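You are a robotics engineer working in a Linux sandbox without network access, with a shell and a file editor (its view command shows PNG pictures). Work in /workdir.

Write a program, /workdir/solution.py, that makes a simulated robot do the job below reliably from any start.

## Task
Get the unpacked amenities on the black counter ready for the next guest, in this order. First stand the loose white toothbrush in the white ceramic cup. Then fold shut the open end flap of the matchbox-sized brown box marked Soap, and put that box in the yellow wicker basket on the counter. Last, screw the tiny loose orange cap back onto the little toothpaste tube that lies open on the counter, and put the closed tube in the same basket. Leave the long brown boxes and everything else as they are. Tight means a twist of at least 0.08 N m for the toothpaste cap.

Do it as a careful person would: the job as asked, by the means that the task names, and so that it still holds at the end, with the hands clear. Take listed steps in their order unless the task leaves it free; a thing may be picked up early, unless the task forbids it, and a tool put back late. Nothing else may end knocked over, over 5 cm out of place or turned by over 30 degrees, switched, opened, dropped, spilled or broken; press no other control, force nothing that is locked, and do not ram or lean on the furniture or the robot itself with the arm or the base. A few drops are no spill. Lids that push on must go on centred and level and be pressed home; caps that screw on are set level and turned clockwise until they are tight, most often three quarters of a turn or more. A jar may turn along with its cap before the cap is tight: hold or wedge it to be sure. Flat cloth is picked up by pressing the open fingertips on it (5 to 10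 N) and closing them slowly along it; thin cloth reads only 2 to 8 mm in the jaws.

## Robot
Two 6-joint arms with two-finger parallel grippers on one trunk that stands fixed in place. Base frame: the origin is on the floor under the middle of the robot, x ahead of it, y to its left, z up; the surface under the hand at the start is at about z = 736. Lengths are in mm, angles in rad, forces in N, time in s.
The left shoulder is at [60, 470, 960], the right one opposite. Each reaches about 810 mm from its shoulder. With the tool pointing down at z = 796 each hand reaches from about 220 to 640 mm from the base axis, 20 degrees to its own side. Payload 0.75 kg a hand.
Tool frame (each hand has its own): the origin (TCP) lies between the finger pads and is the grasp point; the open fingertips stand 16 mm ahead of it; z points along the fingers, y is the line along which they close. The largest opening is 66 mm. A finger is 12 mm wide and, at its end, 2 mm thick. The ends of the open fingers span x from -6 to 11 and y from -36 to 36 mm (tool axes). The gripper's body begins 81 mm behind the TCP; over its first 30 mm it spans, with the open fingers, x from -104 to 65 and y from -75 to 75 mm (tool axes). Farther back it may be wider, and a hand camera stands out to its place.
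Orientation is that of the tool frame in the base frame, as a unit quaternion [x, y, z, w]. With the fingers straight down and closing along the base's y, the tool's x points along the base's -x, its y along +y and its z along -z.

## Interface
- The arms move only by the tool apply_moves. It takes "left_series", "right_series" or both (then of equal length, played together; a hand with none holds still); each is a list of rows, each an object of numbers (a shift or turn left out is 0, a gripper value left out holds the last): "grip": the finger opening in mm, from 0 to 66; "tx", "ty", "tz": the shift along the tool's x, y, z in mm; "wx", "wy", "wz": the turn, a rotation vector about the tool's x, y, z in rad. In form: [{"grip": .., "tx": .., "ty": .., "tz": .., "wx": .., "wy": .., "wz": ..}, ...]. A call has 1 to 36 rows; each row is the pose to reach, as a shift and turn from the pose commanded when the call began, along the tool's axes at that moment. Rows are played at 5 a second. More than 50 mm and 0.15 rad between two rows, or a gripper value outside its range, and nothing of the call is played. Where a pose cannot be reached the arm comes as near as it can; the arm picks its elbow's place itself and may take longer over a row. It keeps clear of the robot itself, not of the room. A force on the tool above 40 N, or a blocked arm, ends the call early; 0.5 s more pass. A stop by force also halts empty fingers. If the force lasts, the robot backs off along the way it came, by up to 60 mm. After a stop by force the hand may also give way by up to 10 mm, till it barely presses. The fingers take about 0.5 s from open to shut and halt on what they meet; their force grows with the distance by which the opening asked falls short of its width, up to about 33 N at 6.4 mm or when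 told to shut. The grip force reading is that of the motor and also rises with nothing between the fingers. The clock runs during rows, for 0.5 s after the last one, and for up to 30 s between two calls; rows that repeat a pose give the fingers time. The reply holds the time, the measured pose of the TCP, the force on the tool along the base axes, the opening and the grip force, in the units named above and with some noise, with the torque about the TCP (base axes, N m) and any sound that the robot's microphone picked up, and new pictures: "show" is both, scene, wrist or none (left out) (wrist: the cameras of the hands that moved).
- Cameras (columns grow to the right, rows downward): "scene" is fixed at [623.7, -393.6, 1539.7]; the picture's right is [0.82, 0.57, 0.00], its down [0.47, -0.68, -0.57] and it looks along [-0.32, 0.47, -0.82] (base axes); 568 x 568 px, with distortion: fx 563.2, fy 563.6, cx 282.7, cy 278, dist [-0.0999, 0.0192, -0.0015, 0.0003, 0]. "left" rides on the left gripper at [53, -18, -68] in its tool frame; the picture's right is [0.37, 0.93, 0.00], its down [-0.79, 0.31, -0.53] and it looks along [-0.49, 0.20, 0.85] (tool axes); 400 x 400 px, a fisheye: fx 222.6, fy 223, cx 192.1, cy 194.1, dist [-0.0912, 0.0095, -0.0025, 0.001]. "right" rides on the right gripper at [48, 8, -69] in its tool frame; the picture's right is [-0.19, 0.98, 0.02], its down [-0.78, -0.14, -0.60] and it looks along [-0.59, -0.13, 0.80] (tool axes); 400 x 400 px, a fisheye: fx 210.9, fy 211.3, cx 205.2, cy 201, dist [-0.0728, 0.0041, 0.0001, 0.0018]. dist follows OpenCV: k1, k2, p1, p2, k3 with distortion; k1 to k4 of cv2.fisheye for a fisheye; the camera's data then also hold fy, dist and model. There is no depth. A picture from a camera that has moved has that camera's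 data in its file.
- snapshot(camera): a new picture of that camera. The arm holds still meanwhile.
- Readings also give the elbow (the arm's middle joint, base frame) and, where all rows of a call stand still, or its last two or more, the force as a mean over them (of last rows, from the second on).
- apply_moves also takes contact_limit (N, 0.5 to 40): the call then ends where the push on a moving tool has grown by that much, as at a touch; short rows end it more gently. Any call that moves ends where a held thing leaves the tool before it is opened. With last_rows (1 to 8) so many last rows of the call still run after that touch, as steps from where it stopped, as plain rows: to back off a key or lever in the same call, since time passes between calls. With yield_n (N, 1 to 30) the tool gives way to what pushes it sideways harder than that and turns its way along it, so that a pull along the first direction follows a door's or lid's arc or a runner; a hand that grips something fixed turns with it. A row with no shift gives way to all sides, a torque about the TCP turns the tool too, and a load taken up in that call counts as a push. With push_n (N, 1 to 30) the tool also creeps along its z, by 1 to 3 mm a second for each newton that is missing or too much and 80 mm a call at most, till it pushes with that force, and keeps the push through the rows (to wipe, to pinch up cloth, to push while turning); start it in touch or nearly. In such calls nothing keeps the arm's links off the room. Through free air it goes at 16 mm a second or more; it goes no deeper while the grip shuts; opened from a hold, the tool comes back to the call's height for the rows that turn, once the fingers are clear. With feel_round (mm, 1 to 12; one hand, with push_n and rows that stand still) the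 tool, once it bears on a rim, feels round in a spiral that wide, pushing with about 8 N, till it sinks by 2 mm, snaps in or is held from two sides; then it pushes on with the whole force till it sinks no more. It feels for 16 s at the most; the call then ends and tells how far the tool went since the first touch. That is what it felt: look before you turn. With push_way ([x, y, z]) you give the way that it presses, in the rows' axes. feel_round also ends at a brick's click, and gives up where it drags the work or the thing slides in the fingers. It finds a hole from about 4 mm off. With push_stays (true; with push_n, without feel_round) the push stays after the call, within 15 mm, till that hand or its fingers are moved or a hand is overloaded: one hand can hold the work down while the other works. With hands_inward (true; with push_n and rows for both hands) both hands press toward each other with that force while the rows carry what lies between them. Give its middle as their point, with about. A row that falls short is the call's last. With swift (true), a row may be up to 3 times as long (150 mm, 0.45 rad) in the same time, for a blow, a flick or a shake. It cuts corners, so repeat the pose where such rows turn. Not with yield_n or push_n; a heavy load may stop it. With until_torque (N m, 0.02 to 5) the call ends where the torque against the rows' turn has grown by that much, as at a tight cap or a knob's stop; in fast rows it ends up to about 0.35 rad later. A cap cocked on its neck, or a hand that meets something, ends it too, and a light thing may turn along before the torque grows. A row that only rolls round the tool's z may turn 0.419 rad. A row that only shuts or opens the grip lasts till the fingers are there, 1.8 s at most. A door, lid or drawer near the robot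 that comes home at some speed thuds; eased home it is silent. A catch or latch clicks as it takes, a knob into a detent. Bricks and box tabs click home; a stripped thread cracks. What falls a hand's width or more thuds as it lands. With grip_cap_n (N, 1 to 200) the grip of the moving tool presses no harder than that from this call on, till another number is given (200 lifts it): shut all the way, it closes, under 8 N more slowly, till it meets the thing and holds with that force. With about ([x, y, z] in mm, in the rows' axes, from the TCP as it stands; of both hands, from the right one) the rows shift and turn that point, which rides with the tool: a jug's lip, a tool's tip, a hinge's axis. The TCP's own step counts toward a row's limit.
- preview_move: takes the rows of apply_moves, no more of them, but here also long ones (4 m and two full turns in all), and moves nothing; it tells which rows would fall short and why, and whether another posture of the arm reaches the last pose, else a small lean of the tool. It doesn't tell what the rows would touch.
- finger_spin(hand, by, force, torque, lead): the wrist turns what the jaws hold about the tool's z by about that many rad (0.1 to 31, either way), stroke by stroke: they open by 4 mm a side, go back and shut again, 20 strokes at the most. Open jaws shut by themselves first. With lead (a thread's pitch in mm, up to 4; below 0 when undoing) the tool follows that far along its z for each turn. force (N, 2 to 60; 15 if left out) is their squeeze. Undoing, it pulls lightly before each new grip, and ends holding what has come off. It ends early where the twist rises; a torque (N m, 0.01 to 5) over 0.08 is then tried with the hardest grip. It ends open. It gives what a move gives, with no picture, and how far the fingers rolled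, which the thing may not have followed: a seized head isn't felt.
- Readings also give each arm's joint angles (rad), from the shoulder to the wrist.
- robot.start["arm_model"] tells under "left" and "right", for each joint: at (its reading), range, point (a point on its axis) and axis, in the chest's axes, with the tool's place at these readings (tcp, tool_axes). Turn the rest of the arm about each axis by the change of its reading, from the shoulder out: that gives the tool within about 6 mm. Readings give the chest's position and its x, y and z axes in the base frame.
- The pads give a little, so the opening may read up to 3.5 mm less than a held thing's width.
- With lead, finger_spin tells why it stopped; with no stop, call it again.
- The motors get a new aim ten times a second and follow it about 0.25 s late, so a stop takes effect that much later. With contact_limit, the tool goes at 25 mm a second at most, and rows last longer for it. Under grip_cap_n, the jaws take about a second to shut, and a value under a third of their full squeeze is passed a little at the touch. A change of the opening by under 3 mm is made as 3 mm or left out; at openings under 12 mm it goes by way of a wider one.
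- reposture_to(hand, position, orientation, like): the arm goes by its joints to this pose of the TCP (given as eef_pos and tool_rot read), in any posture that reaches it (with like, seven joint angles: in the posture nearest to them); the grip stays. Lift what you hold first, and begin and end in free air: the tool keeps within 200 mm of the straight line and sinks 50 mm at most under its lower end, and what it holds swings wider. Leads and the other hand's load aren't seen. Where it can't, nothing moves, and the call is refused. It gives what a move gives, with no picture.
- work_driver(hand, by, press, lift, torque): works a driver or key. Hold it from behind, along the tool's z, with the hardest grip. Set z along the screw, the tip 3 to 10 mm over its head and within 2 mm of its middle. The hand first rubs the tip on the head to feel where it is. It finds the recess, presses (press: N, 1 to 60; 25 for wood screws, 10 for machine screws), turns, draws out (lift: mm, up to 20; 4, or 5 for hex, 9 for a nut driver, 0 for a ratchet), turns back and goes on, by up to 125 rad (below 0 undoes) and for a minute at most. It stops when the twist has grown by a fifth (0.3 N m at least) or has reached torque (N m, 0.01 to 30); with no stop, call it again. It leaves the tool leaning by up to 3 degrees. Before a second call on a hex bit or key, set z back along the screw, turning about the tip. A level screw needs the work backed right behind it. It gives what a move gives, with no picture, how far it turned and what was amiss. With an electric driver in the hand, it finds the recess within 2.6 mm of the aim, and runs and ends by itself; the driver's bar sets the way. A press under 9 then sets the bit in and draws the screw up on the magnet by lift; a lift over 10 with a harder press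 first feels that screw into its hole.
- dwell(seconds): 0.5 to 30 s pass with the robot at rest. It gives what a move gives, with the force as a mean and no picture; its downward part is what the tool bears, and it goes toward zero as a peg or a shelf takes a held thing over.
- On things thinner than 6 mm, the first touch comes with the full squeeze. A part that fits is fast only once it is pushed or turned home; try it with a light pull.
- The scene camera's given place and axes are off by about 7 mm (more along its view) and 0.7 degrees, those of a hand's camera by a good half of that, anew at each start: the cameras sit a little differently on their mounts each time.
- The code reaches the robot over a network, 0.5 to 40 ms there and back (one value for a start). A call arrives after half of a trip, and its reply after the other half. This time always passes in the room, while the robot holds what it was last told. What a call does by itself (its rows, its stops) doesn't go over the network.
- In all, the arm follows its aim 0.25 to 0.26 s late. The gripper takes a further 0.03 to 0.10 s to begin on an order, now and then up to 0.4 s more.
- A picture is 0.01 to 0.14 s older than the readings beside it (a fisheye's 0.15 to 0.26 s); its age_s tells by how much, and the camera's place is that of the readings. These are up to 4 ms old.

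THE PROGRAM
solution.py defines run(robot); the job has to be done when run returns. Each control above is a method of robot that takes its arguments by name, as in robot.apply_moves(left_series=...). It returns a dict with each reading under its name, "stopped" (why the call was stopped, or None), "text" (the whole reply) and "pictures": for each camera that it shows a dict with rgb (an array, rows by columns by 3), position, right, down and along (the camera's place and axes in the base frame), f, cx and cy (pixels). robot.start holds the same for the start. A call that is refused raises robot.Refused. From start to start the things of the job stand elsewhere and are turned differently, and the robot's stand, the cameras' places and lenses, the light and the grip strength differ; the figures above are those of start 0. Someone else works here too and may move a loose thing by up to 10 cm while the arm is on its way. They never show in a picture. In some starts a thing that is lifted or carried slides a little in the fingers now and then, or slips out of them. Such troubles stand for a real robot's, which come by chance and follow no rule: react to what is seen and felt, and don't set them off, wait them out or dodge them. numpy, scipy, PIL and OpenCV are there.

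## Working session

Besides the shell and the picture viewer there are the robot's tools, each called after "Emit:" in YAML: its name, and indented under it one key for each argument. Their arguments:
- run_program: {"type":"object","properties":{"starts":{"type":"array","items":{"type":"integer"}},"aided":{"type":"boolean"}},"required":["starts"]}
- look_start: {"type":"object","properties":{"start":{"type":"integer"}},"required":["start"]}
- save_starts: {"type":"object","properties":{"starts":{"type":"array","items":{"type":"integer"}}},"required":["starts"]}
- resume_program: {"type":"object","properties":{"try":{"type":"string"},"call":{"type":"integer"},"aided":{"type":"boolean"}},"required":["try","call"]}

Start 0 reads:
time_s: 0.0
left_eef_pos: [305.0, 180.6, 1084.2]
left_tool_rot: [0.0, 1.0, 0.005, -0.004]
left_wrist_force: [0.8, 0.0, 0.7]
left_wrist_torque: [0.0, 0.02, -0.03]
left_opening: 66.0
left_grasp_force: 0.1
left_joint angles: [0.867, 0.079, 0.0, 1.393, 0.0, 1.682, 0.867]
left_elbow: [114.1, 406.9, 1254.1]
right_eef_pos: [277.4, -85.4, 1063.9]
right_tool_rot: [0.0, 1.0, -0.006, -0.004]
right_wrist_force: [-0.5, 0.7, 0.5]
right_wrist_torque: [-0.03, 0.05, -0.02]
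right_opening: 66.0
right_grasp_force: 0.1
right_joint angles: [1.056, 0.304, 0.0, 1.15, 0.0, 1.702, 1.056]
right_elbow: [132.1, -342.1, 1228.0]
chest position: [0.1, -0.0, 960.0]
chest axes: [[1.0, 0.0001, 0.0], [-0.0001, 1.0, 0.0], [0.0, 0.0, 1.0]]
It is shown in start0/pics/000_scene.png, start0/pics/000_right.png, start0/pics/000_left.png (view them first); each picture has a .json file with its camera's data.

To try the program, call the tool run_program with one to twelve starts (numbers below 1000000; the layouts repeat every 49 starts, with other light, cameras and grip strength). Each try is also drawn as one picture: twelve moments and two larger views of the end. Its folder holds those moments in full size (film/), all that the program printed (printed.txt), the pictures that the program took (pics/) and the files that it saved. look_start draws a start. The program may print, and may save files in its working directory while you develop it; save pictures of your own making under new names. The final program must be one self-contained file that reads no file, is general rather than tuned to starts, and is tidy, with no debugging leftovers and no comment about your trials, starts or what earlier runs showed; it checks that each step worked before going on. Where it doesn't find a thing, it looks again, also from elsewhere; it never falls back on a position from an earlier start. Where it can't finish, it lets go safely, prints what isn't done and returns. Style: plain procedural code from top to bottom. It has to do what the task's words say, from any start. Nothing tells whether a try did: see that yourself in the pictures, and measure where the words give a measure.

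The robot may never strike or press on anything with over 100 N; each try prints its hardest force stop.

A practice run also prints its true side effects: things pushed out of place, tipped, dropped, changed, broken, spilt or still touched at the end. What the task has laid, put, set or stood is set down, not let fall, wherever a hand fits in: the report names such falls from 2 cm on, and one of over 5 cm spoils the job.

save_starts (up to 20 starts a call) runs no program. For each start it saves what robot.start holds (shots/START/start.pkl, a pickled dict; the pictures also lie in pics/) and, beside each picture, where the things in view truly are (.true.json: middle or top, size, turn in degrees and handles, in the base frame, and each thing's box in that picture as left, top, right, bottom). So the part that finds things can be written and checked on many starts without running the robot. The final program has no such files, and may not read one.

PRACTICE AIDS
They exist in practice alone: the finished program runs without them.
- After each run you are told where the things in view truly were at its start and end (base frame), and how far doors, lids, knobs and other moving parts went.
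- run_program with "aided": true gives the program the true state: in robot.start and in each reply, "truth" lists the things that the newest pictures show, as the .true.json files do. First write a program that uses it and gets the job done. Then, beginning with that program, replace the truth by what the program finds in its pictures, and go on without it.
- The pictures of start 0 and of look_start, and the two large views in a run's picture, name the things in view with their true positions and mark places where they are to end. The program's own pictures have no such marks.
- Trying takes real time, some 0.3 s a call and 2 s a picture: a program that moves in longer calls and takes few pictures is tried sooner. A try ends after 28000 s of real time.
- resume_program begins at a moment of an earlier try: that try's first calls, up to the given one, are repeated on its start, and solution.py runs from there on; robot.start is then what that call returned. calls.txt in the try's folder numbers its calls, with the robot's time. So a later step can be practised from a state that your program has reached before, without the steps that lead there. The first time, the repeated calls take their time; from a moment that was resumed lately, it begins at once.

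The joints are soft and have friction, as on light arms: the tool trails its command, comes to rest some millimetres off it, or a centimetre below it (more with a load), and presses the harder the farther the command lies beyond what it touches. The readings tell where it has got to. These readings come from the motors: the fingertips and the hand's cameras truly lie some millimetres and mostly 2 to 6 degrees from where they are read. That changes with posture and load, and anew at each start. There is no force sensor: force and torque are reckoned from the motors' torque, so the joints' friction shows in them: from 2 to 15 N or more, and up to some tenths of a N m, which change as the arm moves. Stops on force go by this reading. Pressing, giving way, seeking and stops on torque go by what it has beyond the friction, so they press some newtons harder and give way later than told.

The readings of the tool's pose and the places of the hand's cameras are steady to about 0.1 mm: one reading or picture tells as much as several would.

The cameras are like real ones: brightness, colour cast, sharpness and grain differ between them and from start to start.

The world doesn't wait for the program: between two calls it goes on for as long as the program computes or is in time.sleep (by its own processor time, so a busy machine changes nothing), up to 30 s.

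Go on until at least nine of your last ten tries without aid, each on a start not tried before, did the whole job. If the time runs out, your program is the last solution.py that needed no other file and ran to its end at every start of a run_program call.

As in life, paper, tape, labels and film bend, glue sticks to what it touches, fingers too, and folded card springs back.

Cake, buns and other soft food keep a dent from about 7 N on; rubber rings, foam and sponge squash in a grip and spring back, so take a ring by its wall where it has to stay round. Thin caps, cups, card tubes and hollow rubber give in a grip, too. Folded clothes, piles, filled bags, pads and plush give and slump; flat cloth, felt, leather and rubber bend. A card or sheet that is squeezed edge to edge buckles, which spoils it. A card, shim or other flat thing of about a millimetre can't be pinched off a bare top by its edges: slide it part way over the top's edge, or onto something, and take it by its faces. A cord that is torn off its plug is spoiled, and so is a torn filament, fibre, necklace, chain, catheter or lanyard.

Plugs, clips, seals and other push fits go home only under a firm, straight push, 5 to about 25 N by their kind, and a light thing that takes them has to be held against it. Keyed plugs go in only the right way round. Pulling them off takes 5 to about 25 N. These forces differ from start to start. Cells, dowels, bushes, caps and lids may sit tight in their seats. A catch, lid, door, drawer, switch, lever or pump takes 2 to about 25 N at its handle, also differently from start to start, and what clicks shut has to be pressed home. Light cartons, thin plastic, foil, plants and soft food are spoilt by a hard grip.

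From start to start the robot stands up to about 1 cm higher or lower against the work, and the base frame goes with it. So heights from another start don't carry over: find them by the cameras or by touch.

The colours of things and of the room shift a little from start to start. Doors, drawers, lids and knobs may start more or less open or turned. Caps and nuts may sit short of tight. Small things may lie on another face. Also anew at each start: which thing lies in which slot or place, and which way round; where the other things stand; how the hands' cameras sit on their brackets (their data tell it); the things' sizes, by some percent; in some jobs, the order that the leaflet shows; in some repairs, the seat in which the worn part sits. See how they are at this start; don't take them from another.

```bash
cd /workdir && ls -laR . | head -50 && cat start0/pics/*.json && nproc && free -g && python3 -c "import cv2, numpy, scipy; print(cv2.__version__, numpy.__version__, scipy.__version__)"; pip list 2>/dev/null
```

```text
.:
total 16
drwxr-xr-x  4 agent agent 4096 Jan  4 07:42 .
drwxr-xr-x 22 root  root  4096 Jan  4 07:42 ..
drwxr-xr-x  2 agent agent 4096 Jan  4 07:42 pics
drwxr-xr-x  3 agent agent 4096 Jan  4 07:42 start0

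./pics:
total 8
drwxr-xr-x 2 agent agent 4096 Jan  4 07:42 .
drwxr-xr-x 4 agent agent 4096 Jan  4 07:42 ..

./start0:
total 12
drwxr-xr-x 3 agent agent 4096 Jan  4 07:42 .
drwxr-xr-x 4 agent agent 4096 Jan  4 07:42 ..
drwxr-xr-x 2 agent agent 4096 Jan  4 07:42 pics

./start0/pics:
total 848
drwxr-xr-x 2 agent agent   4096 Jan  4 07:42 .
drwxr-xr-x 3 agent agent   4096 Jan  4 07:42 ..
-rw-r--r-- 1 agent agent    272 Jan  1  1970 000_left.json
-rw-r--r-- 1 agent agent 219592 Jan  1  1970 000_left.png
-rw-r--r-- 1 agent agent    273 Jan  1  1970 000_right.json
-rw-r--r-- 1 agent agent 204906 Jan  1  1970 000_right.png
-rw-r--r-- 1 agent agent    272 Jan  1  1970 000_scene.json
-rw-r--r-- 1 agent agent 415393 Jan  1  1970 000_scene.png
{"position": [252.0, 162.5, 1150.8], "right": [-0.3694, 0.9291, 0.0156], "down": [0.7942, 0.3069, 0.5246], "along": [0.4826, 0.2062, -0.8513], "f": 222.6, "cx": 192.1, "cy": 194.1, "fy": 223.0, "dist": [-0.0912, 0.0095, -0.0025, 0.001], "model": "fisheye", "age_s": 0.243}{"position": [230.6, -76.4, 1134.4], "right": [0.1867, 0.9819, -0.0305], "down": [0.7889, -0.1314, 0.6003], "along": [0.5855, -0.1362, -0.7992], "f": 210.9, "cx": 205.2, "cy": 201.0, "fy": 211.3, "dist": [-0.0728, 0.0041, 0.0001, 0.0018], "model": "fisheye", "age_s": 0.18}{"position": [623.7, -393.6, 1539.7], "right": [0.8232, 0.5678, 0.0], "down": [0.4677, -0.678, -0.5671], "along": [-0.322, 0.4668, -0.8237], "f": 563.2, "cx": 282.7, "cy": 278.0, "fy": 563.6, "dist": [-0.0999, 0.0192, -0.0015, 0.0003, 0], "model": "radial", "age_s": 0.03}2
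               total        used        free      shared  buff/cache   available
Mem:               3           0           3           0           0           3
Swap:              0           0           0
4.12.0 2.3.5 1.16.1
```

View /workdir/start0/pics/000_scene.png

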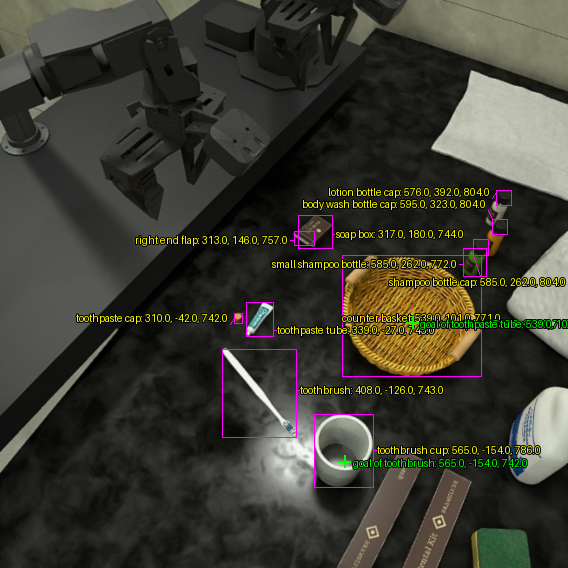

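View /workdir/start0/pics/000_right.png

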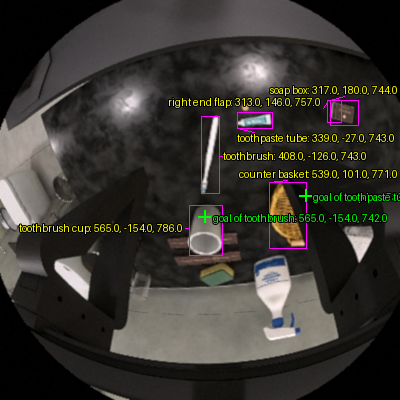

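View /workdir/start0/pics/000_left.png

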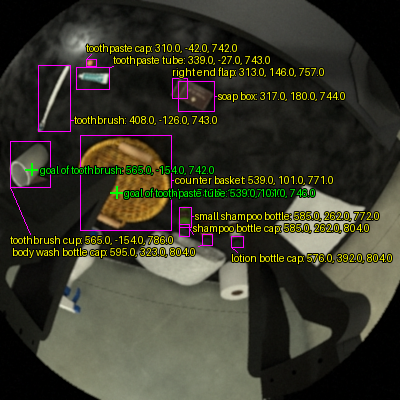

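Emit:
save_starts:
  starts: [0,1,2,3,4,5,6,7,8,9,10,11,12,13,14,15,16,17,18,19]

```text
shots/0: start.pkl, pics/000_scene.true.json, pics/000_right.true.json, pics/000_left.true.json
shots/1: start.pkl, pics/000_scene.true.json, pics/000_right.true.json, pics/000_left.true.json
shots/2: start.pkl, pics/000_scene.true.json, pics/000_right.true.json, pics/000_left.true.json
shots/3: start.pkl, pics/000_scene.true.json, pics/000_right.true.json, pics/000_left.true.json
shots/4: start.pkl, pics/000_scene.true.json, pics/000_right.true.json, pics/000_left.true.json
shots/5: start.pkl, pics/000_scene.true.json, pics/000_right.true.json, pics/000_left.true.json
shots/6: start.pkl, pics/000_scene.true.json, pics/000_right.true.json, pics/000_left.true.json
shots/7: start.pkl, pics/000_scene.true.json, pics/000_right.true.json, pics/000_left.true.json
shots/8: start.pkl, pics/000_scene.true.json, pics/000_right.true.json, pics/000_left.true.json
shots/9: start.pkl, pics/000_scene.true.json, pics/000_right.true.json, pics/000_left.true.json
shots/10: start.pkl, pics/000_scene.true.json, pics/000_right.true.json, pics/000_left.true.json
shots/11: start.pkl, pics/000_scene.true.json, pics/000_right.true.json, pics/000_left.true.json
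shots/12: start.pkl, pics/000_scene.true.json, pics/000_right.true.json, pics/000_left.true.json
shots/13: start.pkl, pics/000_scene.true.json, pics/000_right.true.json, pics/000_left.true.json
shots/14: start.pkl, pics/000_scene.true.json, pics/000_right.true.json, pics/000_left.true.json
shots/15: start.pkl, pics/000_scene.true.json, pics/000_right.true.json, pics/000_left.true.json
shots/16: start.pkl, pics/000_scene.true.json, pics/000_right.true.json, pics/000_left.true.json
shots/17: start.pkl, pics/000_scene.true.json, pics/000_right.true.json, pics/000_left.true.json
shots/18: start.pkl, pics/000_scene.true.json, pics/000_right.true.json, pics/000_left.true.json
shots/19: start.pkl, pics/000_scene.true.json, pics/000_right.true.json, pics/000_left.true.json
```

```bash
cd /workdir && ls -R shots/0 && cat shots/0/pics/*scene*.true.json; python3 --version; which gcc g++ cc; python3 -c "import mujoco" ; python3 -c "import torch"; python3 -c "import matplotlib"; python3 -c "import sklearn"; python3 -c "import skimage"
```

```text
shots/0:
pics
start.pkl

shots/0/pics:
000_left.json
000_left.png
000_left.true.json
000_right.json
000_right.png
000_right.true.json
000_scene.json
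000_scene.png
000_scene.true.json
{"time_s": 0.0, "things": [{"name": "toothbrush", "centre": [408.0, -126.0, 743.0], "size": [177.0, 10.0, 12.0], "yaw": -18.0, "tilt": 0, "foot_top_z": [736.0, 749.0], "box": [222, 349, 296, 437]}, {"name": "toothbrush cup", "top": [565.0, -154.0, 742.0], "size": [40.0, 40.0], "yaw": -86.0}, {"name": "right end flap", "centre": [313.0, 146.0, 757.0], "handles": [[313.0, 144.0, 759.0]], "moves": "turns", "axis": [-0.99, 0.12, 0.0], "pivot": [314.0, 154.0, 752.0], "now": 121.2, "shut_open": [0.0, 165.0], "box": [294, 231, 314, 245]}, {"name": "soap box", "centre": [317.0, 180.0, 744.0], "size": [51.0, 37.0, 16.0], "yaw": -97.0, "tilt": 0, "foot_top_z": [736.0, 752.0], "box": [298, 215, 332, 248]}, {"name": "counter basket", "centre": [539.0, 101.0, 771.0], "size": [206.0, 212.0, 70.0], "yaw": 82.0, "tilt": 0, "foot_top_z": [736.0, 806.0], "box": [342, 255, 481, 376]}, {"name": "toothpaste tube", "centre": [339.0, -27.0, 743.0], "size": [19.0, 13.0, 65.0], "yaw": 4.0, "tilt": 90, "foot_top_z": [736.0, 750.0], "box": [246, 302, 273, 336]}, {"name": "toothpaste cap", "centre": [310.0, -42.0, 742.0], "size": [11.0, 11.0, 11.0], "yaw": -67.0, "tilt": 0, "foot_top_z": [736.0, 748.0], "box": [234, 313, 242, 323]}, {"name": "shampoo bottle cap", "centre": [585.0, 262.0, 804.0], "size": [22.0, 22.0, 15.0], "yaw": -46.0, "tilt": 0, "foot_top_z": [797.0, 812.0], "box": [473, 239, 488, 255]}, {"name": "toothbrush cup", "centre": [565.0, -154.0, 786.0], "size": [72.0, 70.0, 100.0], "yaw": -86.0, "tilt": 0, "foot_top_z": [736.0, 836.0], "box": [314, 414, 373, 487]}, {"name": "body wash bottle cap", "centre": [595.0, 323.0, 804.0], "size": [22.0, 22.0, 15.0], "yaw": -58.0, "tilt": 0, "foot_top_z": [797.0, 812.0], "box": [492, 219, 507, 234]}, {"name": "small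 shampoo bottle", "centre": [585.0, 262.0, 772.0], "size": [27.0, 27.0, 72.0], "yaw": -46.0, "tilt": 0, "foot_top_z": [736.0, 808.0], "box": [463, 248, 486, 276]}, {"name": "lotion bottle cap", "centre": [576.0, 392.0, 804.0], "size": [22.0, 22.0, 15.0], "yaw": -55.0, "tilt": 0, "foot_top_z": [797.0, 812.0], "box": [496, 190, 511, 205]}]}Python 3.13.15which: no gcc in (/usr/local/sbin:/usr/local/bin:/usr/sbin:/usr/bin:/sbin:/bin)
which: no g++ in (/usr/local/sbin:/usr/local/bin:/usr/sbin:/usr/bin:/sbin:/bin)
which: no cc in (/usr/local/sbin:/usr/local/bin:/usr/sbin:/usr/bin:/sbin:/bin)
Traceback (most recent call last):
  File "<string>", line 1, in <module>
    import torch
ModuleNotFoundError: No module named 'torch'
Traceback (most recent call last):
  File "<string>", line 1, in <module>
    import matplotlib
ModuleNotFoundError: No module named 'matplotlib'
Traceback (most recent call last):
  File "<string>", line 1, in <module>
    import sklearn
ModuleNotFoundError: No module named 'sklearn'
Traceback (most recent call last):
  File "<string>", line 1, in <module>
    import skimage
ModuleNotFoundError: No module named 'skimage'
```

```bash
cd /workdir && mkdir -p dev && cat > dev/summ.py <<'E'
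import json,sys,glob,os
for s in sorted(int(x) for x in os.listdir('shots')):
    d={}
    for c in ['scene','left','right']:
        for t in json.load(open(f'shots/{s}/pics/000_{c}.true.json'))['things']:
            if 'centre' in t: d[t['name']]=t
    print('==',s, json.load(open(f'shots/{s}/pics/000_scene.json'))['position'])
    for n,t in d.items():
        if any(k in n for k in ['tooth','soap','flap','basket']):
            print('  ',n,{k:v for k,v in t.items() if k not in('name','box','moves','shut_open')})
E
python3 dev/summ.py; python3 - <<'E'
import pickle
d=pickle.load(open('/workdir/shots/0/start.pkl','rb'))
for k,v in d.items():
    if k!='pictures': print(k,repr(v))
    else:
        for c,p in v.items(): print(c,{a:(b if a!='rgb' else b.shape) for a,b in p.items()})
E
```

```text
== 0 [623.7, -393.6, 1539.7]
   toothbrush {'centre': [408.0, -126.0, 743.0], 'size': [177.0, 10.0, 12.0], 'yaw': -18.0, 'tilt': 0, 'foot_top_z': [736.0, 749.0]}
   right end flap {'centre': [313.0, 146.0, 757.0], 'handles': [[313.0, 144.0, 759.0]], 'axis': [-0.99, 0.12, 0.0], 'pivot': [314.0, 154.0, 752.0], 'now': 121.2}
   soap box {'centre': [317.0, 180.0, 744.0], 'size': [51.0, 37.0, 16.0], 'yaw': -97.0, 'tilt': 0, 'foot_top_z': [736.0, 752.0]}
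   counter basket {'centre': [539.0, 101.0, 771.0], 'size': [206.0, 212.0, 70.0], 'yaw': 82.0, 'tilt': 0, 'foot_top_z': [736.0, 806.0]}
   toothpaste tube {'centre': [339.0, -27.0, 743.0], 'size': [19.0, 13.0, 65.0], 'yaw': 4.0, 'tilt': 90, 'foot_top_z': [736.0, 750.0]}
   toothpaste cap {'centre': [310.0, -42.0, 742.0], 'size': [11.0, 11.0, 11.0], 'yaw': -67.0, 'tilt': 0, 'foot_top_z': [736.0, 748.0]}
   toothbrush cup {'centre': [565.0, -154.0, 786.0], 'size': [72.0, 70.0, 100.0], 'yaw': -86.0, 'tilt': 0, 'foot_top_z': [736.0, 836.0]}
== 1 [481.8, 423.2, 1536.8]
   toothbrush {'centre': [465.0, -210.0, 740.0], 'size': [177.0, 10.0, 12.0], 'yaw': 110.0, 'tilt': 0, 'foot_top_z': [733.0, 746.0]}
   right end flap {'centre': [412.0, 103.0, 755.0], 'handles': [[412.0, 100.0, 757.0]], 'axis': [-0.99, -0.1, 0.0], 'pivot': [411.0, 109.0, 749.0], 'now': 128.4}
   soap box {'centre': [409.0, 135.0, 741.0], 'size': [51.0, 37.0, 16.0], 'yaw': -84.0, 'tilt': 0, 'foot_top_z': [733.0, 749.0]}
   counter basket {'centre': [589.0, 8.0, 768.0], 'size': [206.0, 212.0, 70.0], 'yaw': -112.0, 'tilt': 0, 'foot_top_z': [733.0, 803.0]}
   toothpaste tube {'centre': [398.0, -69.0, 740.0], 'size': [18.0, 12.0, 60.0], 'yaw': -3.0, 'tilt': 90, 'foot_top_z': [733.0, 746.0]}
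   toothpaste cap {'centre': [354.0, -91.0, 739.0], 'size': [11.0, 11.0, 10.0], 'yaw': -65.0, 'tilt': 0, 'foot_top_z': [733.0, 744.0]}
   toothbrush cup {'centre': [607.0, -216.0, 783.0], 'size': [72.0, 70.0, 100.0], 'yaw': -106.0, 'tilt': 0, 'foot_top_z': [733.0, 834.0]}
   left end flap {'centre': [695.0, -172.0, 739.0], 'handles': [[695.0, -171.0, 737.0]], 'axis': [1.0, -0.06, 0.0], 'pivot': [695.0, -171.0, 744.0], 'now': -0.0}
== 2 [639.7, -531.6, 1435.6]
   toothbrush {'centre': [438.0, -175.0, 735.0], 'size': [177.0, 10.0, 12.0], 'yaw': 14.0, 'tilt': 0, 'foot_top_z': [729.0, 742.0]}
   right end flap {'centre': [395.0, 125.0, 750.0], 'handles': [[395.0, 122.0, 752.0]], 'axis': [-0.99, 0.17, 0.0], 'pivot': [397.0, 133.0, 745.0], 'now': 122.0}
   soap box {'centre': [401.0, 158.0, 737.0], 'size': [51.0, 37.0, 16.0], 'yaw': -100.0, 'tilt': 0, 'foot_top_z': [729.0, 745.0]}
   counter basket {'centre': [596.0, 70.0, 764.0], 'size': [206.0, 212.0, 70.0], 'yaw': 95.0, 'tilt': 0, 'foot_top_z': [729.0, 799.0]}
   toothpaste tube {'centre': [428.0, -33.0, 736.0], 'size': [20.0, 13.0, 66.0], 'yaw': 5.0, 'tilt': 90, 'foot_top_z': [729.0, 743.0]}
   toothpaste cap {'centre': [390.0, -53.0, 735.0], 'size': [12.0, 12.0, 11.0], 'yaw': -104.0, 'tilt': 0, 'foot_top_z': [729.0, 741.0]}
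== 3 [845.9, 450.6, 1297.1]
   toothbrush {'centre': [451.0, -185.0, 735.0], 'size': [177.0, 10.0, 12.0], 'yaw': 15.0, 'tilt': 0, 'foot_top_z': [729.0, 742.0]}
   right end flap {'centre': [385.0, 44.0, 752.0], 'handles': [[385.0, 42.0, 755.0]], 'axis': [-0.96, 0.29, 0.0], 'pivot': [387.0, 49.0, 745.0], 'now': 143.4}
   soap box {'centre': [394.0, 74.0, 737.0], 'size': [51.0, 37.0, 16.0], 'yaw': -107.0, 'tilt': 0, 'foot_top_z': [729.0, 745.0]}
   counter basket {'centre': [572.0, -6.0, 764.0], 'size': [206.0, 212.0, 70.0], 'yaw': -11.0, 'tilt': 0, 'foot_top_z': [729.0, 799.0]}
   toothpaste tube {'centre': [405.0, -120.0, 735.0], 'size': [18.0, 12.0, 59.0], 'yaw': -1.0, 'tilt': 90, 'foot_top_z': [729.0, 741.0]}
   toothpaste cap {'centre': [366.0, -148.0, 734.0], 'size': [10.0, 10.0, 10.0], 'yaw': -115.0, 'tilt': 0, 'foot_top_z': [729.0, 739.0]}
   left end flap {'centre': [401.0, 98.0, 736.0], 'handles': [[401.0, 98.0, 733.0]], 'axis': [0.96, -0.29, 0.0], 'pivot': [401.0, 98.0, 745.0], 'now': -0.0}
   toothbrush cup {'centre': [624.0, -279.0, 779.0], 'size': [72.0, 70.0, 100.0], 'yaw': -79.0, 'tilt': 0, 'foot_top_z': [729.0, 829.0]}
== 4 [658.7, -505.3, 1484.6]
   toothbrush {'centre': [344.0, -160.0, 734.0], 'size': [177.0, 10.0, 12.0], 'yaw': 14.0, 'tilt': 0, 'foot_top_z': [728.0, 740.0]}
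   right end flap {'centre': [369.0, 75.0, 751.0], 'handles': [[369.0, 73.0, 754.0]], 'axis': [-1.0, -0.07, 0.0], 'pivot': [369.0, 80.0, 744.0], 'now': 146.7}
   soap box {'centre': [367.0, 105.0, 736.0], 'size': [51.0, 37.0, 16.0], 'yaw': -86.0, 'tilt': 0, 'foot_top_z': [728.0, 744.0]}
   counter basket {'centre': [571.0, -43.0, 763.0], 'size': [206.0, 212.0, 70.0], 'yaw': -2.0, 'tilt': 0, 'foot_top_z': [728.0, 798.0]}
   toothpaste tube {'centre': [358.0, -98.0, 734.0], 'size': [18.0, 13.0, 62.0], 'yaw': -2.0, 'tilt': 90, 'foot_top_z': [728.0, 740.0]}
   toothpaste cap {'centre': [318.0, -117.0, 733.0], 'size': [11.0, 11.0, 11.0], 'yaw': -140.0, 'tilt': 0, 'foot_top_z': [728.0, 738.0]}
   toothbrush cup {'centre': [556.0, -242.0, 778.0], 'size': [72.0, 70.0, 100.0], 'yaw': -100.0, 'tilt': 0, 'foot_top_z': [728.0, 828.0]}
== 5 [805.3, -645.2, 1727.1]
   toothbrush {'centre': [479.0, -102.0, 741.0], 'size': [177.0, 10.0, 12.0], 'yaw': -177.0, 'tilt': 0, 'foot_top_z': [734.0, 747.0]}
   right end flap {'centre': [361.0, 164.0, 757.0], 'handles': [[361.0, 162.0, 760.0]], 'axis': [-0.99, -0.17, 0.0], 'pivot': [360.0, 169.0, 750.0], 'now': 146.8}
   soap box {'centre': [355.0, 194.0, 742.0], 'size': [51.0, 37.0, 16.0], 'yaw': -80.0, 'tilt': 0, 'foot_top_z': [734.0, 750.0]}
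   counter basket {'centre': [553.0, 89.0, 769.0], 'size': [206.0, 212.0, 70.0], 'yaw': 19.0, 'tilt': 0, 'foot_top_z': [734.0, 804.0]}
   toothpaste tube {'centre': [393.0, 2.0, 741.0], 'size': [18.0, 13.0, 62.0], 'yaw': 4.0, 'tilt': 90, 'foot_top_z': [734.0, 747.0]}
   toothpaste cap {'centre': [353.0, -25.0, 740.0], 'size': [11.0, 11.0, 11.0], 'yaw': -75.0, 'tilt': 0, 'foot_top_z': [734.0, 745.0]}
   toothbrush cup {'centre': [621.0, -127.0, 784.0], 'size': [72.0, 70.0, 100.0], 'yaw': -97.0, 'tilt': 0, 'foot_top_z': [734.0, 835.0]}
== 6 [538.9, 524.6, 1470.7]
   toothbrush {'centre': [374.0, -133.0, 750.0], 'size': [177.0, 10.0, 12.0], 'yaw': -148.0, 'tilt': 0, 'foot_top_z': [743.0, 756.0]}
   right end flap {'centre': [331.0, 138.0, 762.0], 'handles': [[330.0, 135.0, 764.0]], 'axis': [-1.0, 0.1, 0.0], 'pivot': [331.0, 147.0, 759.0], 'now': 111.4}
   soap box {'centre': [334.0, 172.0, 751.0], 'size': [51.0, 37.0, 16.0], 'yaw': -96.0, 'tilt': 0, 'foot_top_z': [743.0, 759.0]}
   counter basket {'centre': [499.0, 41.0, 778.0], 'size': [206.0, 212.0, 70.0], 'yaw': -90.0, 'tilt': 0, 'foot_top_z': [743.0, 813.0]}
   toothpaste tube {'centre': [338.0, -33.0, 750.0], 'size': [18.0, 12.0, 60.0], 'yaw': 1.0, 'tilt': 90, 'foot_top_z': [743.0, 756.0]}
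   left end flap {'centre': [336.0, 197.0, 751.0], 'handles': [[336.0, 198.0, 747.0]], 'axis': [1.0, -0.1, 0.0], 'pivot': [336.0, 198.0, 759.0], 'now': -0.0}
   toothpaste cap {'centre': [309.0, -60.0, 749.0], 'size': [11.0, 11.0, 10.0], 'yaw': -53.0, 'tilt': 0, 'foot_top_z': [743.0, 754.0]}
   toothbrush cup {'centre': [554.0, -174.0, 793.0], 'size': [72.0, 70.0, 100.0], 'yaw': -97.0, 'tilt': 0, 'foot_top_z': [743.0, 843.0]}
== 7 [791.4, -319.3, 1504.4]
   toothbrush {'centre': [365.0, -212.0, 735.0], 'size': [177.0, 10.0, 12.0], 'yaw': -153.0, 'tilt': 0, 'foot_top_z': [729.0, 742.0]}
   right end flap {'centre': [353.0, 98.0, 749.0], 'handles': [[353.0, 95.0, 751.0]], 'axis': [-1.0, -0.06, 0.0], 'pivot': [353.0, 106.0, 745.0], 'now': 118.2}
   soap box {'centre': [351.0, 131.0, 737.0], 'size': [51.0, 37.0, 16.0], 'yaw': -87.0, 'tilt': 0, 'foot_top_z': [729.0, 745.0]}
   counter basket {'centre': [502.0, -10.0, 764.0], 'size': [206.0, 212.0, 70.0], 'yaw': 19.0, 'tilt': 0, 'foot_top_z': [729.0, 799.0]}
   toothpaste tube {'centre': [373.0, -75.0, 735.0], 'size': [18.0, 12.0, 60.0], 'yaw': 6.0, 'tilt': 90, 'foot_top_z': [729.0, 741.0]}
   toothpaste cap {'centre': [339.0, -108.0, 734.0], 'size': [11.0, 11.0, 10.0], 'yaw': -58.0, 'tilt': 0, 'foot_top_z': [729.0, 739.0]}
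   toothbrush cup {'centre': [595.0, -193.0, 779.0], 'size': [72.0, 70.0, 100.0], 'yaw': -83.0, 'tilt': 0, 'foot_top_z': [729.0, 829.0]}
== 8 [818.2, -389.7, 1446.2]
   toothbrush {'centre': [387.0, -154.0, 740.0], 'size': [177.0, 10.0, 12.0], 'yaw': -8.0, 'tilt': 0, 'foot_top_z': [733.0, 746.0]}
   right end flap {'centre': [352.0, 120.0, 755.0], 'handles': [[352.0, 118.0, 757.0]], 'axis': [-0.98, -0.21, 0.0], 'pivot': [350.0, 127.0, 749.0], 'now': 129.3}
   soap box {'centre': [345.0, 152.0, 741.0], 'size': [51.0, 37.0, 16.0], 'yaw': -78.0, 'tilt': 0, 'foot_top_z': [733.0, 749.0]}
   counter basket {'centre': [524.0, 1.0, 768.0], 'size': [206.0, 212.0, 70.0], 'yaw': -170.0, 'tilt': 0, 'foot_top_z': [733.0, 803.0]}
   toothpaste tube {'centre': [359.0, -57.0, 740.0], 'size': [18.0, 12.0, 60.0], 'yaw': 4.0, 'tilt': 90, 'foot_top_z': [733.0, 746.0]}
   toothpaste cap {'centre': [324.0, -70.0, 739.0], 'size': [11.0, 11.0, 10.0], 'yaw': -75.0, 'tilt': 0, 'foot_top_z': [733.0, 744.0]}
   toothbrush cup {'centre': [585.0, -196.0, 783.0], 'size': [72.0, 70.0, 100.0], 'yaw': -100.0, 'tilt': 0, 'foot_top_z': [733.0, 834.0]}
== 9 [681.0, -953.2, 1572.0]
   toothbrush {'centre': [491.0, -163.0, 748.0], 'size': [177.0, 10.0, 12.0], 'yaw': -175.0, 'tilt': 0, 'foot_top_z': [742.0, 754.0]}
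   right end flap {'centre': [438.0, 77.0, 763.0], 'handles': [[438.0, 75.0, 766.0]], 'axis': [-1.0, -0.1, 0.0], 'pivot': [437.0, 84.0, 758.0], 'now': 132.1}
   soap box {'centre': [435.0, 109.0, 750.0], 'size': [51.0, 37.0, 16.0], 'yaw': -84.0, 'tilt': 0, 'foot_top_z': [742.0, 758.0]}
   counter basket {'centre': [602.0, -16.0, 777.0], 'size': [206.0, 212.0, 70.0], 'yaw': -33.0, 'tilt': 0, 'foot_top_z': [742.0, 812.0]}
   toothpaste tube {'centre': [424.0, -90.0, 749.0], 'size': [20.0, 14.0, 66.0], 'yaw': -4.0, 'tilt': 90, 'foot_top_z': [742.0, 756.0]}
   toothpaste cap {'centre': [387.0, -94.0, 748.0], 'size': [12.0, 12.0, 11.0], 'yaw': -134.0, 'tilt': 0, 'foot_top_z': [742.0, 753.0]}
   toothbrush cup {'centre': [636.0, -241.0, 792.0], 'size': [72.0, 70.0, 100.0], 'yaw': -100.0, 'tilt': 0, 'foot_top_z': [742.0, 842.0]}
== 10 [790.2, -476.5, 1483.2]
   toothbrush {'centre': [471.0, -219.0, 744.0], 'size': [177.0, 10.0, 12.0], 'yaw': 151.0, 'tilt': 0, 'foot_top_z': [738.0, 751.0]}
   right end flap {'centre': [391.0, 88.0, 762.0], 'handles': [[391.0, 87.0, 765.0]], 'axis': [-0.97, 0.26, 0.0], 'pivot': [392.0, 93.0, 754.0], 'now': 150.7}
   soap box {'centre': [399.0, 118.0, 746.0], 'size': [51.0, 37.0, 16.0], 'yaw': -105.0, 'tilt': 0, 'foot_top_z': [738.0, 754.0]}
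   counter basket {'centre': [570.0, -8.0, 773.0], 'size': [206.0, 212.0, 70.0], 'yaw': 19.0, 'tilt': 0, 'foot_top_z': [738.0, 808.0]}
   toothpaste tube {'centre': [414.0, -90.0, 744.0], 'size': [18.0, 12.0, 61.0], 'yaw': 1.0, 'tilt': 90, 'foot_top_z': [738.0, 751.0]}
   toothpaste cap {'centre': [378.0, -111.0, 743.0], 'size': [11.0, 11.0, 10.0], 'yaw': -105.0, 'tilt': 0, 'foot_top_z': [738.0, 749.0]}
== 11 [841.5, 386.0, 1334.5]
   toothbrush {'centre': [381.0, -254.0, 739.0], 'size': [177.0, 10.0, 12.0], 'yaw': 4.0, 'tilt': 0, 'foot_top_z': [733.0, 746.0]}
   right end flap {'centre': [396.0, 30.0, 756.0], 'handles': [[396.0, 28.0, 759.0]], 'axis': [-0.96, 0.27, 0.0], 'pivot': [397.0, 34.0, 749.0], 'now': 147.4}
   soap box {'centre': [404.0, 59.0, 741.0], 'size': [51.0, 37.0, 16.0], 'yaw': -105.0, 'tilt': 0, 'foot_top_z': [733.0, 749.0]}
   counter basket {'centre': [557.0, -76.0, 768.0], 'size': [206.0, 212.0, 70.0], 'yaw': -97.0, 'tilt': 0, 'foot_top_z': [733.0, 803.0]}
   toothpaste tube {'centre': [397.0, -141.0, 740.0], 'size': [19.0, 13.0, 65.0], 'yaw': -3.0, 'tilt': 90, 'foot_top_z': [733.0, 747.0]}
   toothbrush cup {'centre': [604.0, -304.0, 783.0], 'size': [72.0, 70.0, 100.0], 'yaw': -77.0, 'tilt': 0, 'foot_top_z': [733.0, 833.0]}
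   soap bar {'centre': [404.0, 59.0, 740.0], 'size': [39.0, 32.0, 12.0], 'yaw': -105.0, 'tilt': 0, 'foot_top_z': [734.0, 746.0]}
   left end flap {'centre': [699.0, -230.0, 738.0], 'handles': [[699.0, -230.0, 737.0]], 'axis': [0.99, -0.11, 0.0], 'pivot': [699.0, -230.0, 744.0], 'now': -0.0}
   toothpaste cap {'centre': [360.0, -160.0, 739.0], 'size': [11.0, 11.0, 11.0], 'yaw': -128.0, 'tilt': 0, 'foot_top_z': [733.0, 744.0]}
== 12 [547.5, -849.0, 1732.1]
   toothbrush {'centre': [467.0, -112.0, 747.0], 'size': [177.0, 10.0, 12.0], 'yaw': 100.0, 'tilt': 0, 'foot_top_z': [741.0, 753.0]}
   right end flap {'centre': [386.0, 103.0, 763.0], 'handles': [[386.0, 101.0, 766.0]], 'axis': [-0.98, -0.22, 0.0], 'pivot': [385.0, 109.0, 757.0], 'now': 141.7}
   soap box {'centre': [379.0, 134.0, 749.0], 'size': [51.0, 37.0, 16.0], 'yaw': -78.0, 'tilt': 0, 'foot_top_z': [741.0, 757.0]}
   counter basket {'centre': [595.0, 19.0, 776.0], 'size': [206.0, 212.0, 70.0], 'yaw': -92.0, 'tilt': 0, 'foot_top_z': [741.0, 811.0]}
   toothpaste tube {'centre': [404.0, -79.0, 747.0], 'size': [19.0, 13.0, 65.0], 'yaw': 3.0, 'tilt': 90, 'foot_top_z': [741.0, 754.0]}
   toothpaste cap {'centre': [375.0, -114.0, 746.0], 'size': [11.0, 11.0, 11.0], 'yaw': -49.0, 'tilt': 0, 'foot_top_z': [741.0, 752.0]}
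   toothbrush cup {'centre': [627.0, -225.0, 791.0], 'size': [72.0, 70.0, 100.0], 'yaw': -84.0, 'tilt': 0, 'foot_top_z': [741.0, 841.0]}
== 13 [242.8, -747.0, 1318.9]
   toothbrush {'centre': [313.0, -198.0, 748.0], 'size': [177.0, 10.0, 12.0], 'yaw': 11.0, 'tilt': 0, 'foot_top_z': [742.0, 754.0]}
   right end flap {'centre': [313.0, 84.0, 763.0], 'handles': [[313.0, 82.0, 765.0]], 'axis': [-0.96, 0.28, 0.0], 'pivot': [315.0, 91.0, 758.0], 'now': 129.2}
   soap box {'centre': [323.0, 115.0, 750.0], 'size': [51.0, 37.0, 16.0], 'yaw': -107.0, 'tilt': 0, 'foot_top_z': [742.0, 758.0]}
   counter basket {'centre': [519.0, -17.0, 777.0], 'size': [206.0, 212.0, 70.0], 'yaw': 136.0, 'tilt': 0, 'foot_top_z': [742.0, 812.0]}
   toothpaste tube {'centre': [339.0, -97.0, 749.0], 'size': [19.0, 13.0, 65.0], 'yaw': -1.0, 'tilt': 90, 'foot_top_z': [742.0, 755.0]}
   toothpaste cap {'centre': [307.0, -100.0, 747.0], 'size': [11.0, 11.0, 11.0], 'yaw': -47.0, 'tilt': 0, 'foot_top_z': [742.0, 753.0]}
   soap bar {'centre': [323.0, 115.0, 749.0], 'size': [39.0, 32.0, 12.0], 'yaw': -107.0, 'tilt': 0, 'foot_top_z': [743.0, 755.0]}
   toothbrush cup {'centre': [534.0, -247.0, 792.0], 'size': [72.0, 70.0, 100.0], 'yaw': -86.0, 'tilt': 0, 'foot_top_z': [742.0, 842.0]}
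== 14 [108.6, -677.3, 1334.0]
   toothbrush {'centre': [460.0, -163.0, 747.0], 'size': [177.0, 10.0, 12.0], 'yaw': -168.0, 'tilt': 0, 'foot_top_z': [741.0, 754.0]}
   right end flap {'centre': [377.0, 63.0, 763.0], 'handles': [[378.0, 61.0, 766.0]], 'axis': [-0.98, -0.2, 0.0], 'pivot': [376.0, 69.0, 757.0], 'now': 136.3}
   soap box {'centre': [371.0, 95.0, 749.0], 'size': [51.0, 37.0, 16.0], 'yaw': -79.0, 'tilt': 0, 'foot_top_z': [741.0, 757.0]}
   counter basket {'centre': [599.0, 33.0, 776.0], 'size': [206.0, 212.0, 70.0], 'yaw': -7.0, 'tilt': 0, 'foot_top_z': [741.0, 811.0]}
   toothpaste tube {'centre': [387.0, -97.0, 748.0], 'size': [20.0, 14.0, 67.0], 'yaw': 2.0, 'tilt': 90, 'foot_top_z': [741.0, 755.0]}
   soap bar {'centre': [371.0, 95.0, 748.0], 'size': [39.0, 32.0, 12.0], 'yaw': -79.0, 'tilt': 0, 'foot_top_z': [742.0, 754.0]}
   toothpaste cap {'centre': [353.0, -115.0, 747.0], 'size': [12.0, 12.0, 11.0], 'yaw': -87.0, 'tilt': 0, 'foot_top_z': [741.0, 753.0]}
   toothbrush cup {'centre': [608.0, -247.0, 791.0], 'size': [72.0, 70.0, 100.0], 'yaw': -102.0, 'tilt': 0, 'foot_top_z': [741.0, 841.0]}
== 15 [446.6, -694.6, 1395.8]
   toothbrush {'centre': [456.0, -202.0, 739.0], 'size': [177.0, 10.0, 12.0], 'yaw': -137.0, 'tilt': 0, 'foot_top_z': [733.0, 745.0]}
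   right end flap {'centre': [384.0, 86.0, 753.0], 'handles': [[384.0, 83.0, 755.0]], 'axis': [-0.98, 0.2, 0.0], 'pivot': [386.0, 93.0, 749.0], 'now': 122.8}
   soap box {'centre': [391.0, 118.0, 741.0], 'size': [51.0, 37.0, 16.0], 'yaw': -101.0, 'tilt': 0, 'foot_top_z': [733.0, 749.0]}
   counter basket {'centre': [608.0, -33.0, 768.0], 'size': [206.0, 212.0, 70.0], 'yaw': -85.0, 'tilt': 0, 'foot_top_z': [733.0, 803.0]}
   toothpaste tube {'centre': [405.0, -88.0, 739.0], 'size': [19.0, 13.0, 65.0], 'yaw': -3.0, 'tilt': 90, 'foot_top_z': [733.0, 746.0]}
   toothpaste cap {'centre': [365.0, -104.0, 738.0], 'size': [11.0, 11.0, 11.0], 'yaw': -40.0, 'tilt': 0, 'foot_top_z': [733.0, 744.0]}
   toothbrush cup {'centre': [606.0, -234.0, 783.0], 'size': [72.0, 70.0, 100.0], 'yaw': -110.0, 'tilt': 0, 'foot_top_z': [733.0, 833.0]}
== 16 [801.1, -354.5, 1518.3]
   toothbrush {'centre': [446.0, -121.0, 737.0], 'size': [177.0, 10.0, 12.0], 'yaw': 157.0, 'tilt': 0, 'foot_top_z': [731.0, 744.0]}
   right end flap {'centre': [382.0, 138.0, 751.0], 'handles': [[381.0, 136.0, 753.0]], 'axis': [-0.95, 0.32, 0.0], 'pivot': [384.0, 146.0, 747.0], 'now': 120.9}
   soap box {'centre': [392.0, 170.0, 739.0], 'size': [51.0, 37.0, 16.0], 'yaw': -109.0, 'tilt': 0, 'foot_top_z': [731.0, 747.0]}
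   counter basket {'centre': [614.0, 64.0, 766.0], 'size': [206.0, 212.0, 70.0], 'yaw': -21.0, 'tilt': 0, 'foot_top_z': [731.0, 801.0]}
   toothpaste tube {'centre': [400.0, -36.0, 738.0], 'size': [19.0, 13.0, 65.0], 'yaw': 1.0, 'tilt': 90, 'foot_top_z': [731.0, 744.0]}
   toothpaste cap {'centre': [370.0, -50.0, 737.0], 'size': [11.0, 11.0, 11.0], 'yaw': -71.0, 'tilt': 0, 'foot_top_z': [731.0, 742.0]}
   toothbrush cup {'centre': [614.0, -170.0, 781.0], 'size': [72.0, 70.0, 100.0], 'yaw': -89.0, 'tilt': 0, 'foot_top_z': [731.0, 831.0]}
== 17 [637.5, -534.3, 1428.1]
   toothbrush {'centre': [332.0, -160.0, 743.0], 'size': [177.0, 10.0, 12.0], 'yaw': 30.0, 'tilt': 0, 'foot_top_z': [737.0, 750.0]}
   right end flap {'centre': [356.0, 104.0, 756.0], 'handles': [[356.0, 101.0, 758.0]], 'axis': [-0.96, -0.29, 0.0], 'pivot': [353.0, 112.0, 753.0], 'now': 113.0}
   soap box {'centre': [346.0, 136.0, 745.0], 'size': [51.0, 37.0, 16.0], 'yaw': -73.0, 'tilt': 0, 'foot_top_z': [737.0, 753.0]}
   counter basket {'centre': [524.0, 66.0, 772.0], 'size': [206.0, 212.0, 70.0], 'yaw': 26.0, 'tilt': 0, 'foot_top_z': [737.0, 807.0]}
   toothpaste tube {'centre': [364.0, -58.0, 743.0], 'size': [18.0, 13.0, 62.0], 'yaw': 6.0, 'tilt': 90, 'foot_top_z': [737.0, 750.0]}
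   toothpaste cap {'centre': [327.0, -77.0, 742.0], 'size': [11.0, 11.0, 11.0], 'yaw': -73.0, 'tilt': 0, 'foot_top_z': [737.0, 748.0]}
   toothbrush cup {'centre': [587.0, -173.0, 787.0], 'size': [72.0, 70.0, 100.0], 'yaw': -95.0, 'tilt': 0, 'foot_top_z': [737.0, 837.0]}
== 18 [403.3, -716.1, 1306.2]
   toothbrush {'centre': [484.0, -167.0, 746.0], 'size': [177.0, 10.0, 12.0], 'yaw': -30.0, 'tilt': 0, 'foot_top_z': [740.0, 753.0]}
   right end flap {'centre': [407.0, 98.0, 759.0], 'handles': [[408.0, 95.0, 761.0]], 'axis': [-0.94, -0.34, 0.0], 'pivot': [405.0, 105.0, 756.0], 'now': 114.5}
   soap box {'centre': [396.0, 130.0, 748.0], 'size': [51.0, 37.0, 16.0], 'yaw': -70.0, 'tilt': 0, 'foot_top_z': [740.0, 756.0]}
   counter basket {'centre': [590.0, 21.0, 775.0], 'size': [206.0, 212.0, 70.0], 'yaw': -158.0, 'tilt': 0, 'foot_top_z': [740.0, 810.0]}
   toothpaste tube {'centre': [417.0, -61.0, 746.0], 'size': [19.0, 13.0, 62.0], 'yaw': 3.0, 'tilt': 90, 'foot_top_z': [740.0, 753.0]}
   toothpaste cap {'centre': [380.0, -88.0, 745.0], 'size': [11.0, 11.0, 11.0], 'yaw': -123.0, 'tilt': 0, 'foot_top_z': [740.0, 751.0]}
   toothbrush cup {'centre': [636.0, -192.0, 790.0], 'size': [72.0, 70.0, 100.0], 'yaw': -86.0, 'tilt': 0, 'foot_top_z': [740.0, 840.0]}
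== 19 [764.5, 326.9, 1461.0]
   toothbrush {'centre': [359.0, -236.0, 736.0], 'size': [177.0, 10.0, 12.0], 'yaw': 79.0, 'tilt': 0, 'foot_top_z': [730.0, 743.0]}
   right end flap {'centre': [375.0, 83.0, 749.0], 'handles': [[374.0, 80.0, 751.0]], 'axis': [-0.91, 0.42, 0.0], 'pivot': [379.0, 90.0, 746.0], 'now': 111.1}
   soap box {'centre': [390.0, 114.0, 738.0], 'size': [51.0, 37.0, 16.0], 'yaw': -115.0, 'tilt': 0, 'foot_top_z': [730.0, 746.0]}
   counter basket {'centre': [540.0, -2.0, 765.0], 'size': [206.0, 212.0, 70.0], 'yaw': 139.0, 'tilt': 0, 'foot_top_z': [730.0, 800.0]}
   toothpaste tube {'centre': [374.0, -96.0, 737.0], 'size': [19.0, 13.0, 65.0], 'yaw': -7.0, 'tilt': 90, 'foot_top_z': [730.0, 744.0]}
   toothpaste cap {'centre': [339.0, -113.0, 736.0], 'size': [11.0, 11.0, 11.0], 'yaw': -96.0, 'tilt': 0, 'foot_top_z': [730.0, 741.0]}
   left end flap {'centre': [652.0, -204.0, 735.0], 'handles': [[652.0, -204.0, 734.0]], 'axis': [1.0, -0.06, 0.0], 'pivot': [652.0, -204.0, 741.0], 'now': -0.0}
   toothbrush cup {'centre': [553.0, -260.0, 780.0], 'size': [72.0, 70.0, 100.0], 'yaw': -99.0, 'tilt': 0, 'foot_top_z': [730.0, 830.0]}
stopped None
text 'time_s: 0.0\nleft_eef_pos: [305.0, 180.6, 1084.2]\nleft_tool_rot: [0.0, 1.0, 0.005, -0.004]\nleft_wrist_force: [0.8, 0.0, 0.7]\nleft_wrist_torque: [0.0, 0.02, -0.03]\nleft_opening: 66.0\nleft_grasp_force: 0.1\nleft_joint angles: [0.867, 0.079, 0.0, 1.393, 0.0, 1.682, 0.867]\nleft_elbow: [114.1, 406.9, 1254.1]\nright_eef_pos: [277.4, -85.4, 1063.9]\nright_tool_rot: [0.0, 1.0, -0.006, -0.004]\nright_wrist_force: [-0.5, 0.7, 0.5]\nright_wrist_torque: [-0.03, 0.05, -0.02]\nright_opening: 66.0\nright_grasp_force: 0.1\nright_joint angles: [1.056, 0.304, 0.0, 1.15, 0.0, 1.702, 1.056]\nright_elbow: [132.1, -342.1, 1228.0]\nchest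 position: [0.1, -0.0, 960.0]\nchest axes: [[1.0, 0.0001, 0.0], [-0.0001, 1.0, 0.0], [0.0, 0.0, 1.0]]'
time_s 0.0
left_eef_pos [305.0, 180.6, 1084.2]
left_tool_rot [0.0, 1.0, 0.005, -0.004]
left_wrist_force [0.8, 0.0, 0.7]
left_wrist_torque [0.0, 0.02, -0.03]
left_opening 66.0
left_grasp_force 0.1
left_joint angles [0.867, 0.079, 0.0, 1.393, 0.0, 1.682, 0.867]
left_elbow [114.1, 406.9, 1254.1]
right_eef_pos [277.4, -85.4, 1063.9]
right_tool_rot [0.0, 1.0, -0.006, -0.004]
right_wrist_force [-0.5, 0.7, 0.5]
right_wrist_torque [-0.03, 0.05, -0.02]
right_opening 66.0
right_grasp_force 0.1
right_joint angles [1.056, 0.304, 0.0, 1.15, 0.0, 1.702, 1.056]
right_elbow [132.1, -342.1, 1228.0]
chest position [0.1, -0.0, 960.0]
chest axes [[1.0, 0.0001, 0.0], [-0.0001, 1.0, 0.0], [0.0, 0.0, 1.0]]
scene {'position': array([ 623.7, -393.6, 1539.7]), 'right': array([0.8232, 0.5678, 0.    ]), 'down': array([ 0.4677, -0.678 , -0.5671]), 'along': array([-0.322 ,  0.4668, -0.8237]), 'f': 563.2, 'cx': 282.7, 'cy': 278.0, 'fy': 563.6, 'dist': array([-0.0999,  0.0192, -0.0015,  0.0003,  0.    ]), 'model': 'radial', 'age_s': 0.03, 'rgb': (568, 568, 3)}
right {'position': array([ 230.6,  -76.4, 1134.4]), 'right': array([ 0.1867,  0.9819, -0.0305]), 'down': array([ 0.7889, -0.1314,  0.6003]), 'along': array([ 0.5855, -0.1362, -0.7992]), 'f': 210.9, 'cx': 205.2, 'cy': 201.0, 'fy': 211.3, 'dist': array([-0.0728,  0.0041,  0.0001,  0.0018]), 'model': 'fisheye', 'age_s': 0.18, 'rgb': (400, 400, 3)}
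left {'position': array([ 252. ,  162.5, 1150.8]), 'right': array([-0.3694,  0.9291,  0.0156]), 'down': array([0.7942, 0.3069, 0.5246]), 'along': array([ 0.4826,  0.2062, -0.8513]), 'f': 222.6, 'cx': 192.1, 'cy': 194.1, 'fy': 223.0, 'dist': array([-0.0912,  0.0095, -0.0025,  0.001 ]), 'model': 'fisheye', 'age_s': 0.243, 'rgb': (400, 400, 3)}
arm_model {'left': {'at': [0.86795, 0.07941, 0.00017, 1.39207, 0.00052, 1.6832, 0.86708], 'range': [[-3.05433, 3.05433], [-1.81514, 1.22173], [0.0, 0.0], [0.03491, 3.10669], [-3.05433, 3.05433], [-1.8326, 2.19911], [-3.05433, 3.05433]], 'point': [[60.0, 470.0, -48.1], [60.0, 470.0, 0.0], [60.0, 470.0, 0.0], [113.7, 406.6, 294.3], [242.4, 254.7, 314.2], [306.7, 178.8, 324.1], [305.8, 179.8, 219.3]], 'axis': [[0.0, 0.0, -1.0], [0.763, 0.6464, 0.0], [0.0, 0.0, 0.0], [0.763, 0.6464, 0.0], [-0.6432, 0.7593, -0.0991], [0.7631, 0.6463, -0.0005], [0.0088, -0.0097, 0.9999]], 'slides': [False, False, False, False, False, False, False], 'tcp': [305.0, 180.7, 124.3], 'tool_axes': [[-1.0, 0.0001, 0.008], [0.0001, 1.0, 0.0097], [-0.008, 0.0097, -0.9999]]}, 'right': {'at': [1.05592, 0.30369, 0.0, 1.15017, 0.0007, 1.70135, 1.05558], 'range': [[-3.05433, 3.05433], [-1.81514, 1.22173], [0.0, 0.0], [0.03491, 3.10669], [-3.05433, 3.05433], [-1.8326, 2.19911], [-3.05433, 3.05433]], 'point': [[60.0, -470.0, -48.0], [60.0, -470.0, 0.0], [60.0, -470.0, 0.0], [132.1, -342.5, 268.5], [229.9, -169.6, 291.8], [278.8, -83.1, 303.5], [278.1, -84.3, 198.8]], 'axis': [[0.0, 0.0, 1.0], [-0.8704, 0.4924, 0.0], [0.0, 0.0, 0.0], [-0.8704, 0.4924, 0.0], [0.489, 0.8644, 0.1167], [-0.8704, 0.4923, 0.0006], [-0.0073, -0.0115, -0.9999]], 'slides': [False, False, False, False, False, False, False], 'tcp': [277.5, -85.4, 103.8], 'tool_axes': [[-1.0, 0.0004, 0.0064], [0.0003,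 0.9999, -0.0115], [-0.0065, -0.0115, -0.9999]]}}
```

```bash
cd /workdir && cat > dev/mont.py <<'E'
import sys,cv2,numpy as np
def montage(ims,cols,out,size=None):
    if size: ims=[cv2.resize(i,(size,size),interpolation=cv2.INTER_CUBIC) for i in ims]
    h=max(i.shape[0] for i in ims);w=max(i.shape[1] for i in ims)
    rows=(len(ims)+cols-1)//cols
    M=np.zeros((rows*h,cols*w,3),np.uint8)
    for k,i in enumerate(ims):
        M[k//cols*h:k//cols*h+i.shape[0],k%cols*w:k%cols*w+i.shape[1]]=i
    cv2.imwrite(out,M)
if __name__=='__main__':
    out,cols,size=sys.argv[1],int(sys.argv[2]),int(sys.argv[3])
    ims=[]
    for f in sys.argv[4:]:
        i=cv2.imread(f)
        if size: i=cv2.resize(i,(size,int(size*i.shape[0]/i.shape[1])),interpolation=cv2.INTER_CUBIC)
        cv2.putText(i,f[-30:],(3,12),0,0.4,(0,255,255),1)
        ims.append(i)
    montage(ims,cols,out)
E
python3 dev/mont.py /tmp/m.png 3 0 shots/{0,1,2,3,4,5,6,7,8}/pics/000_scene.png
```

```text
(no output)
```

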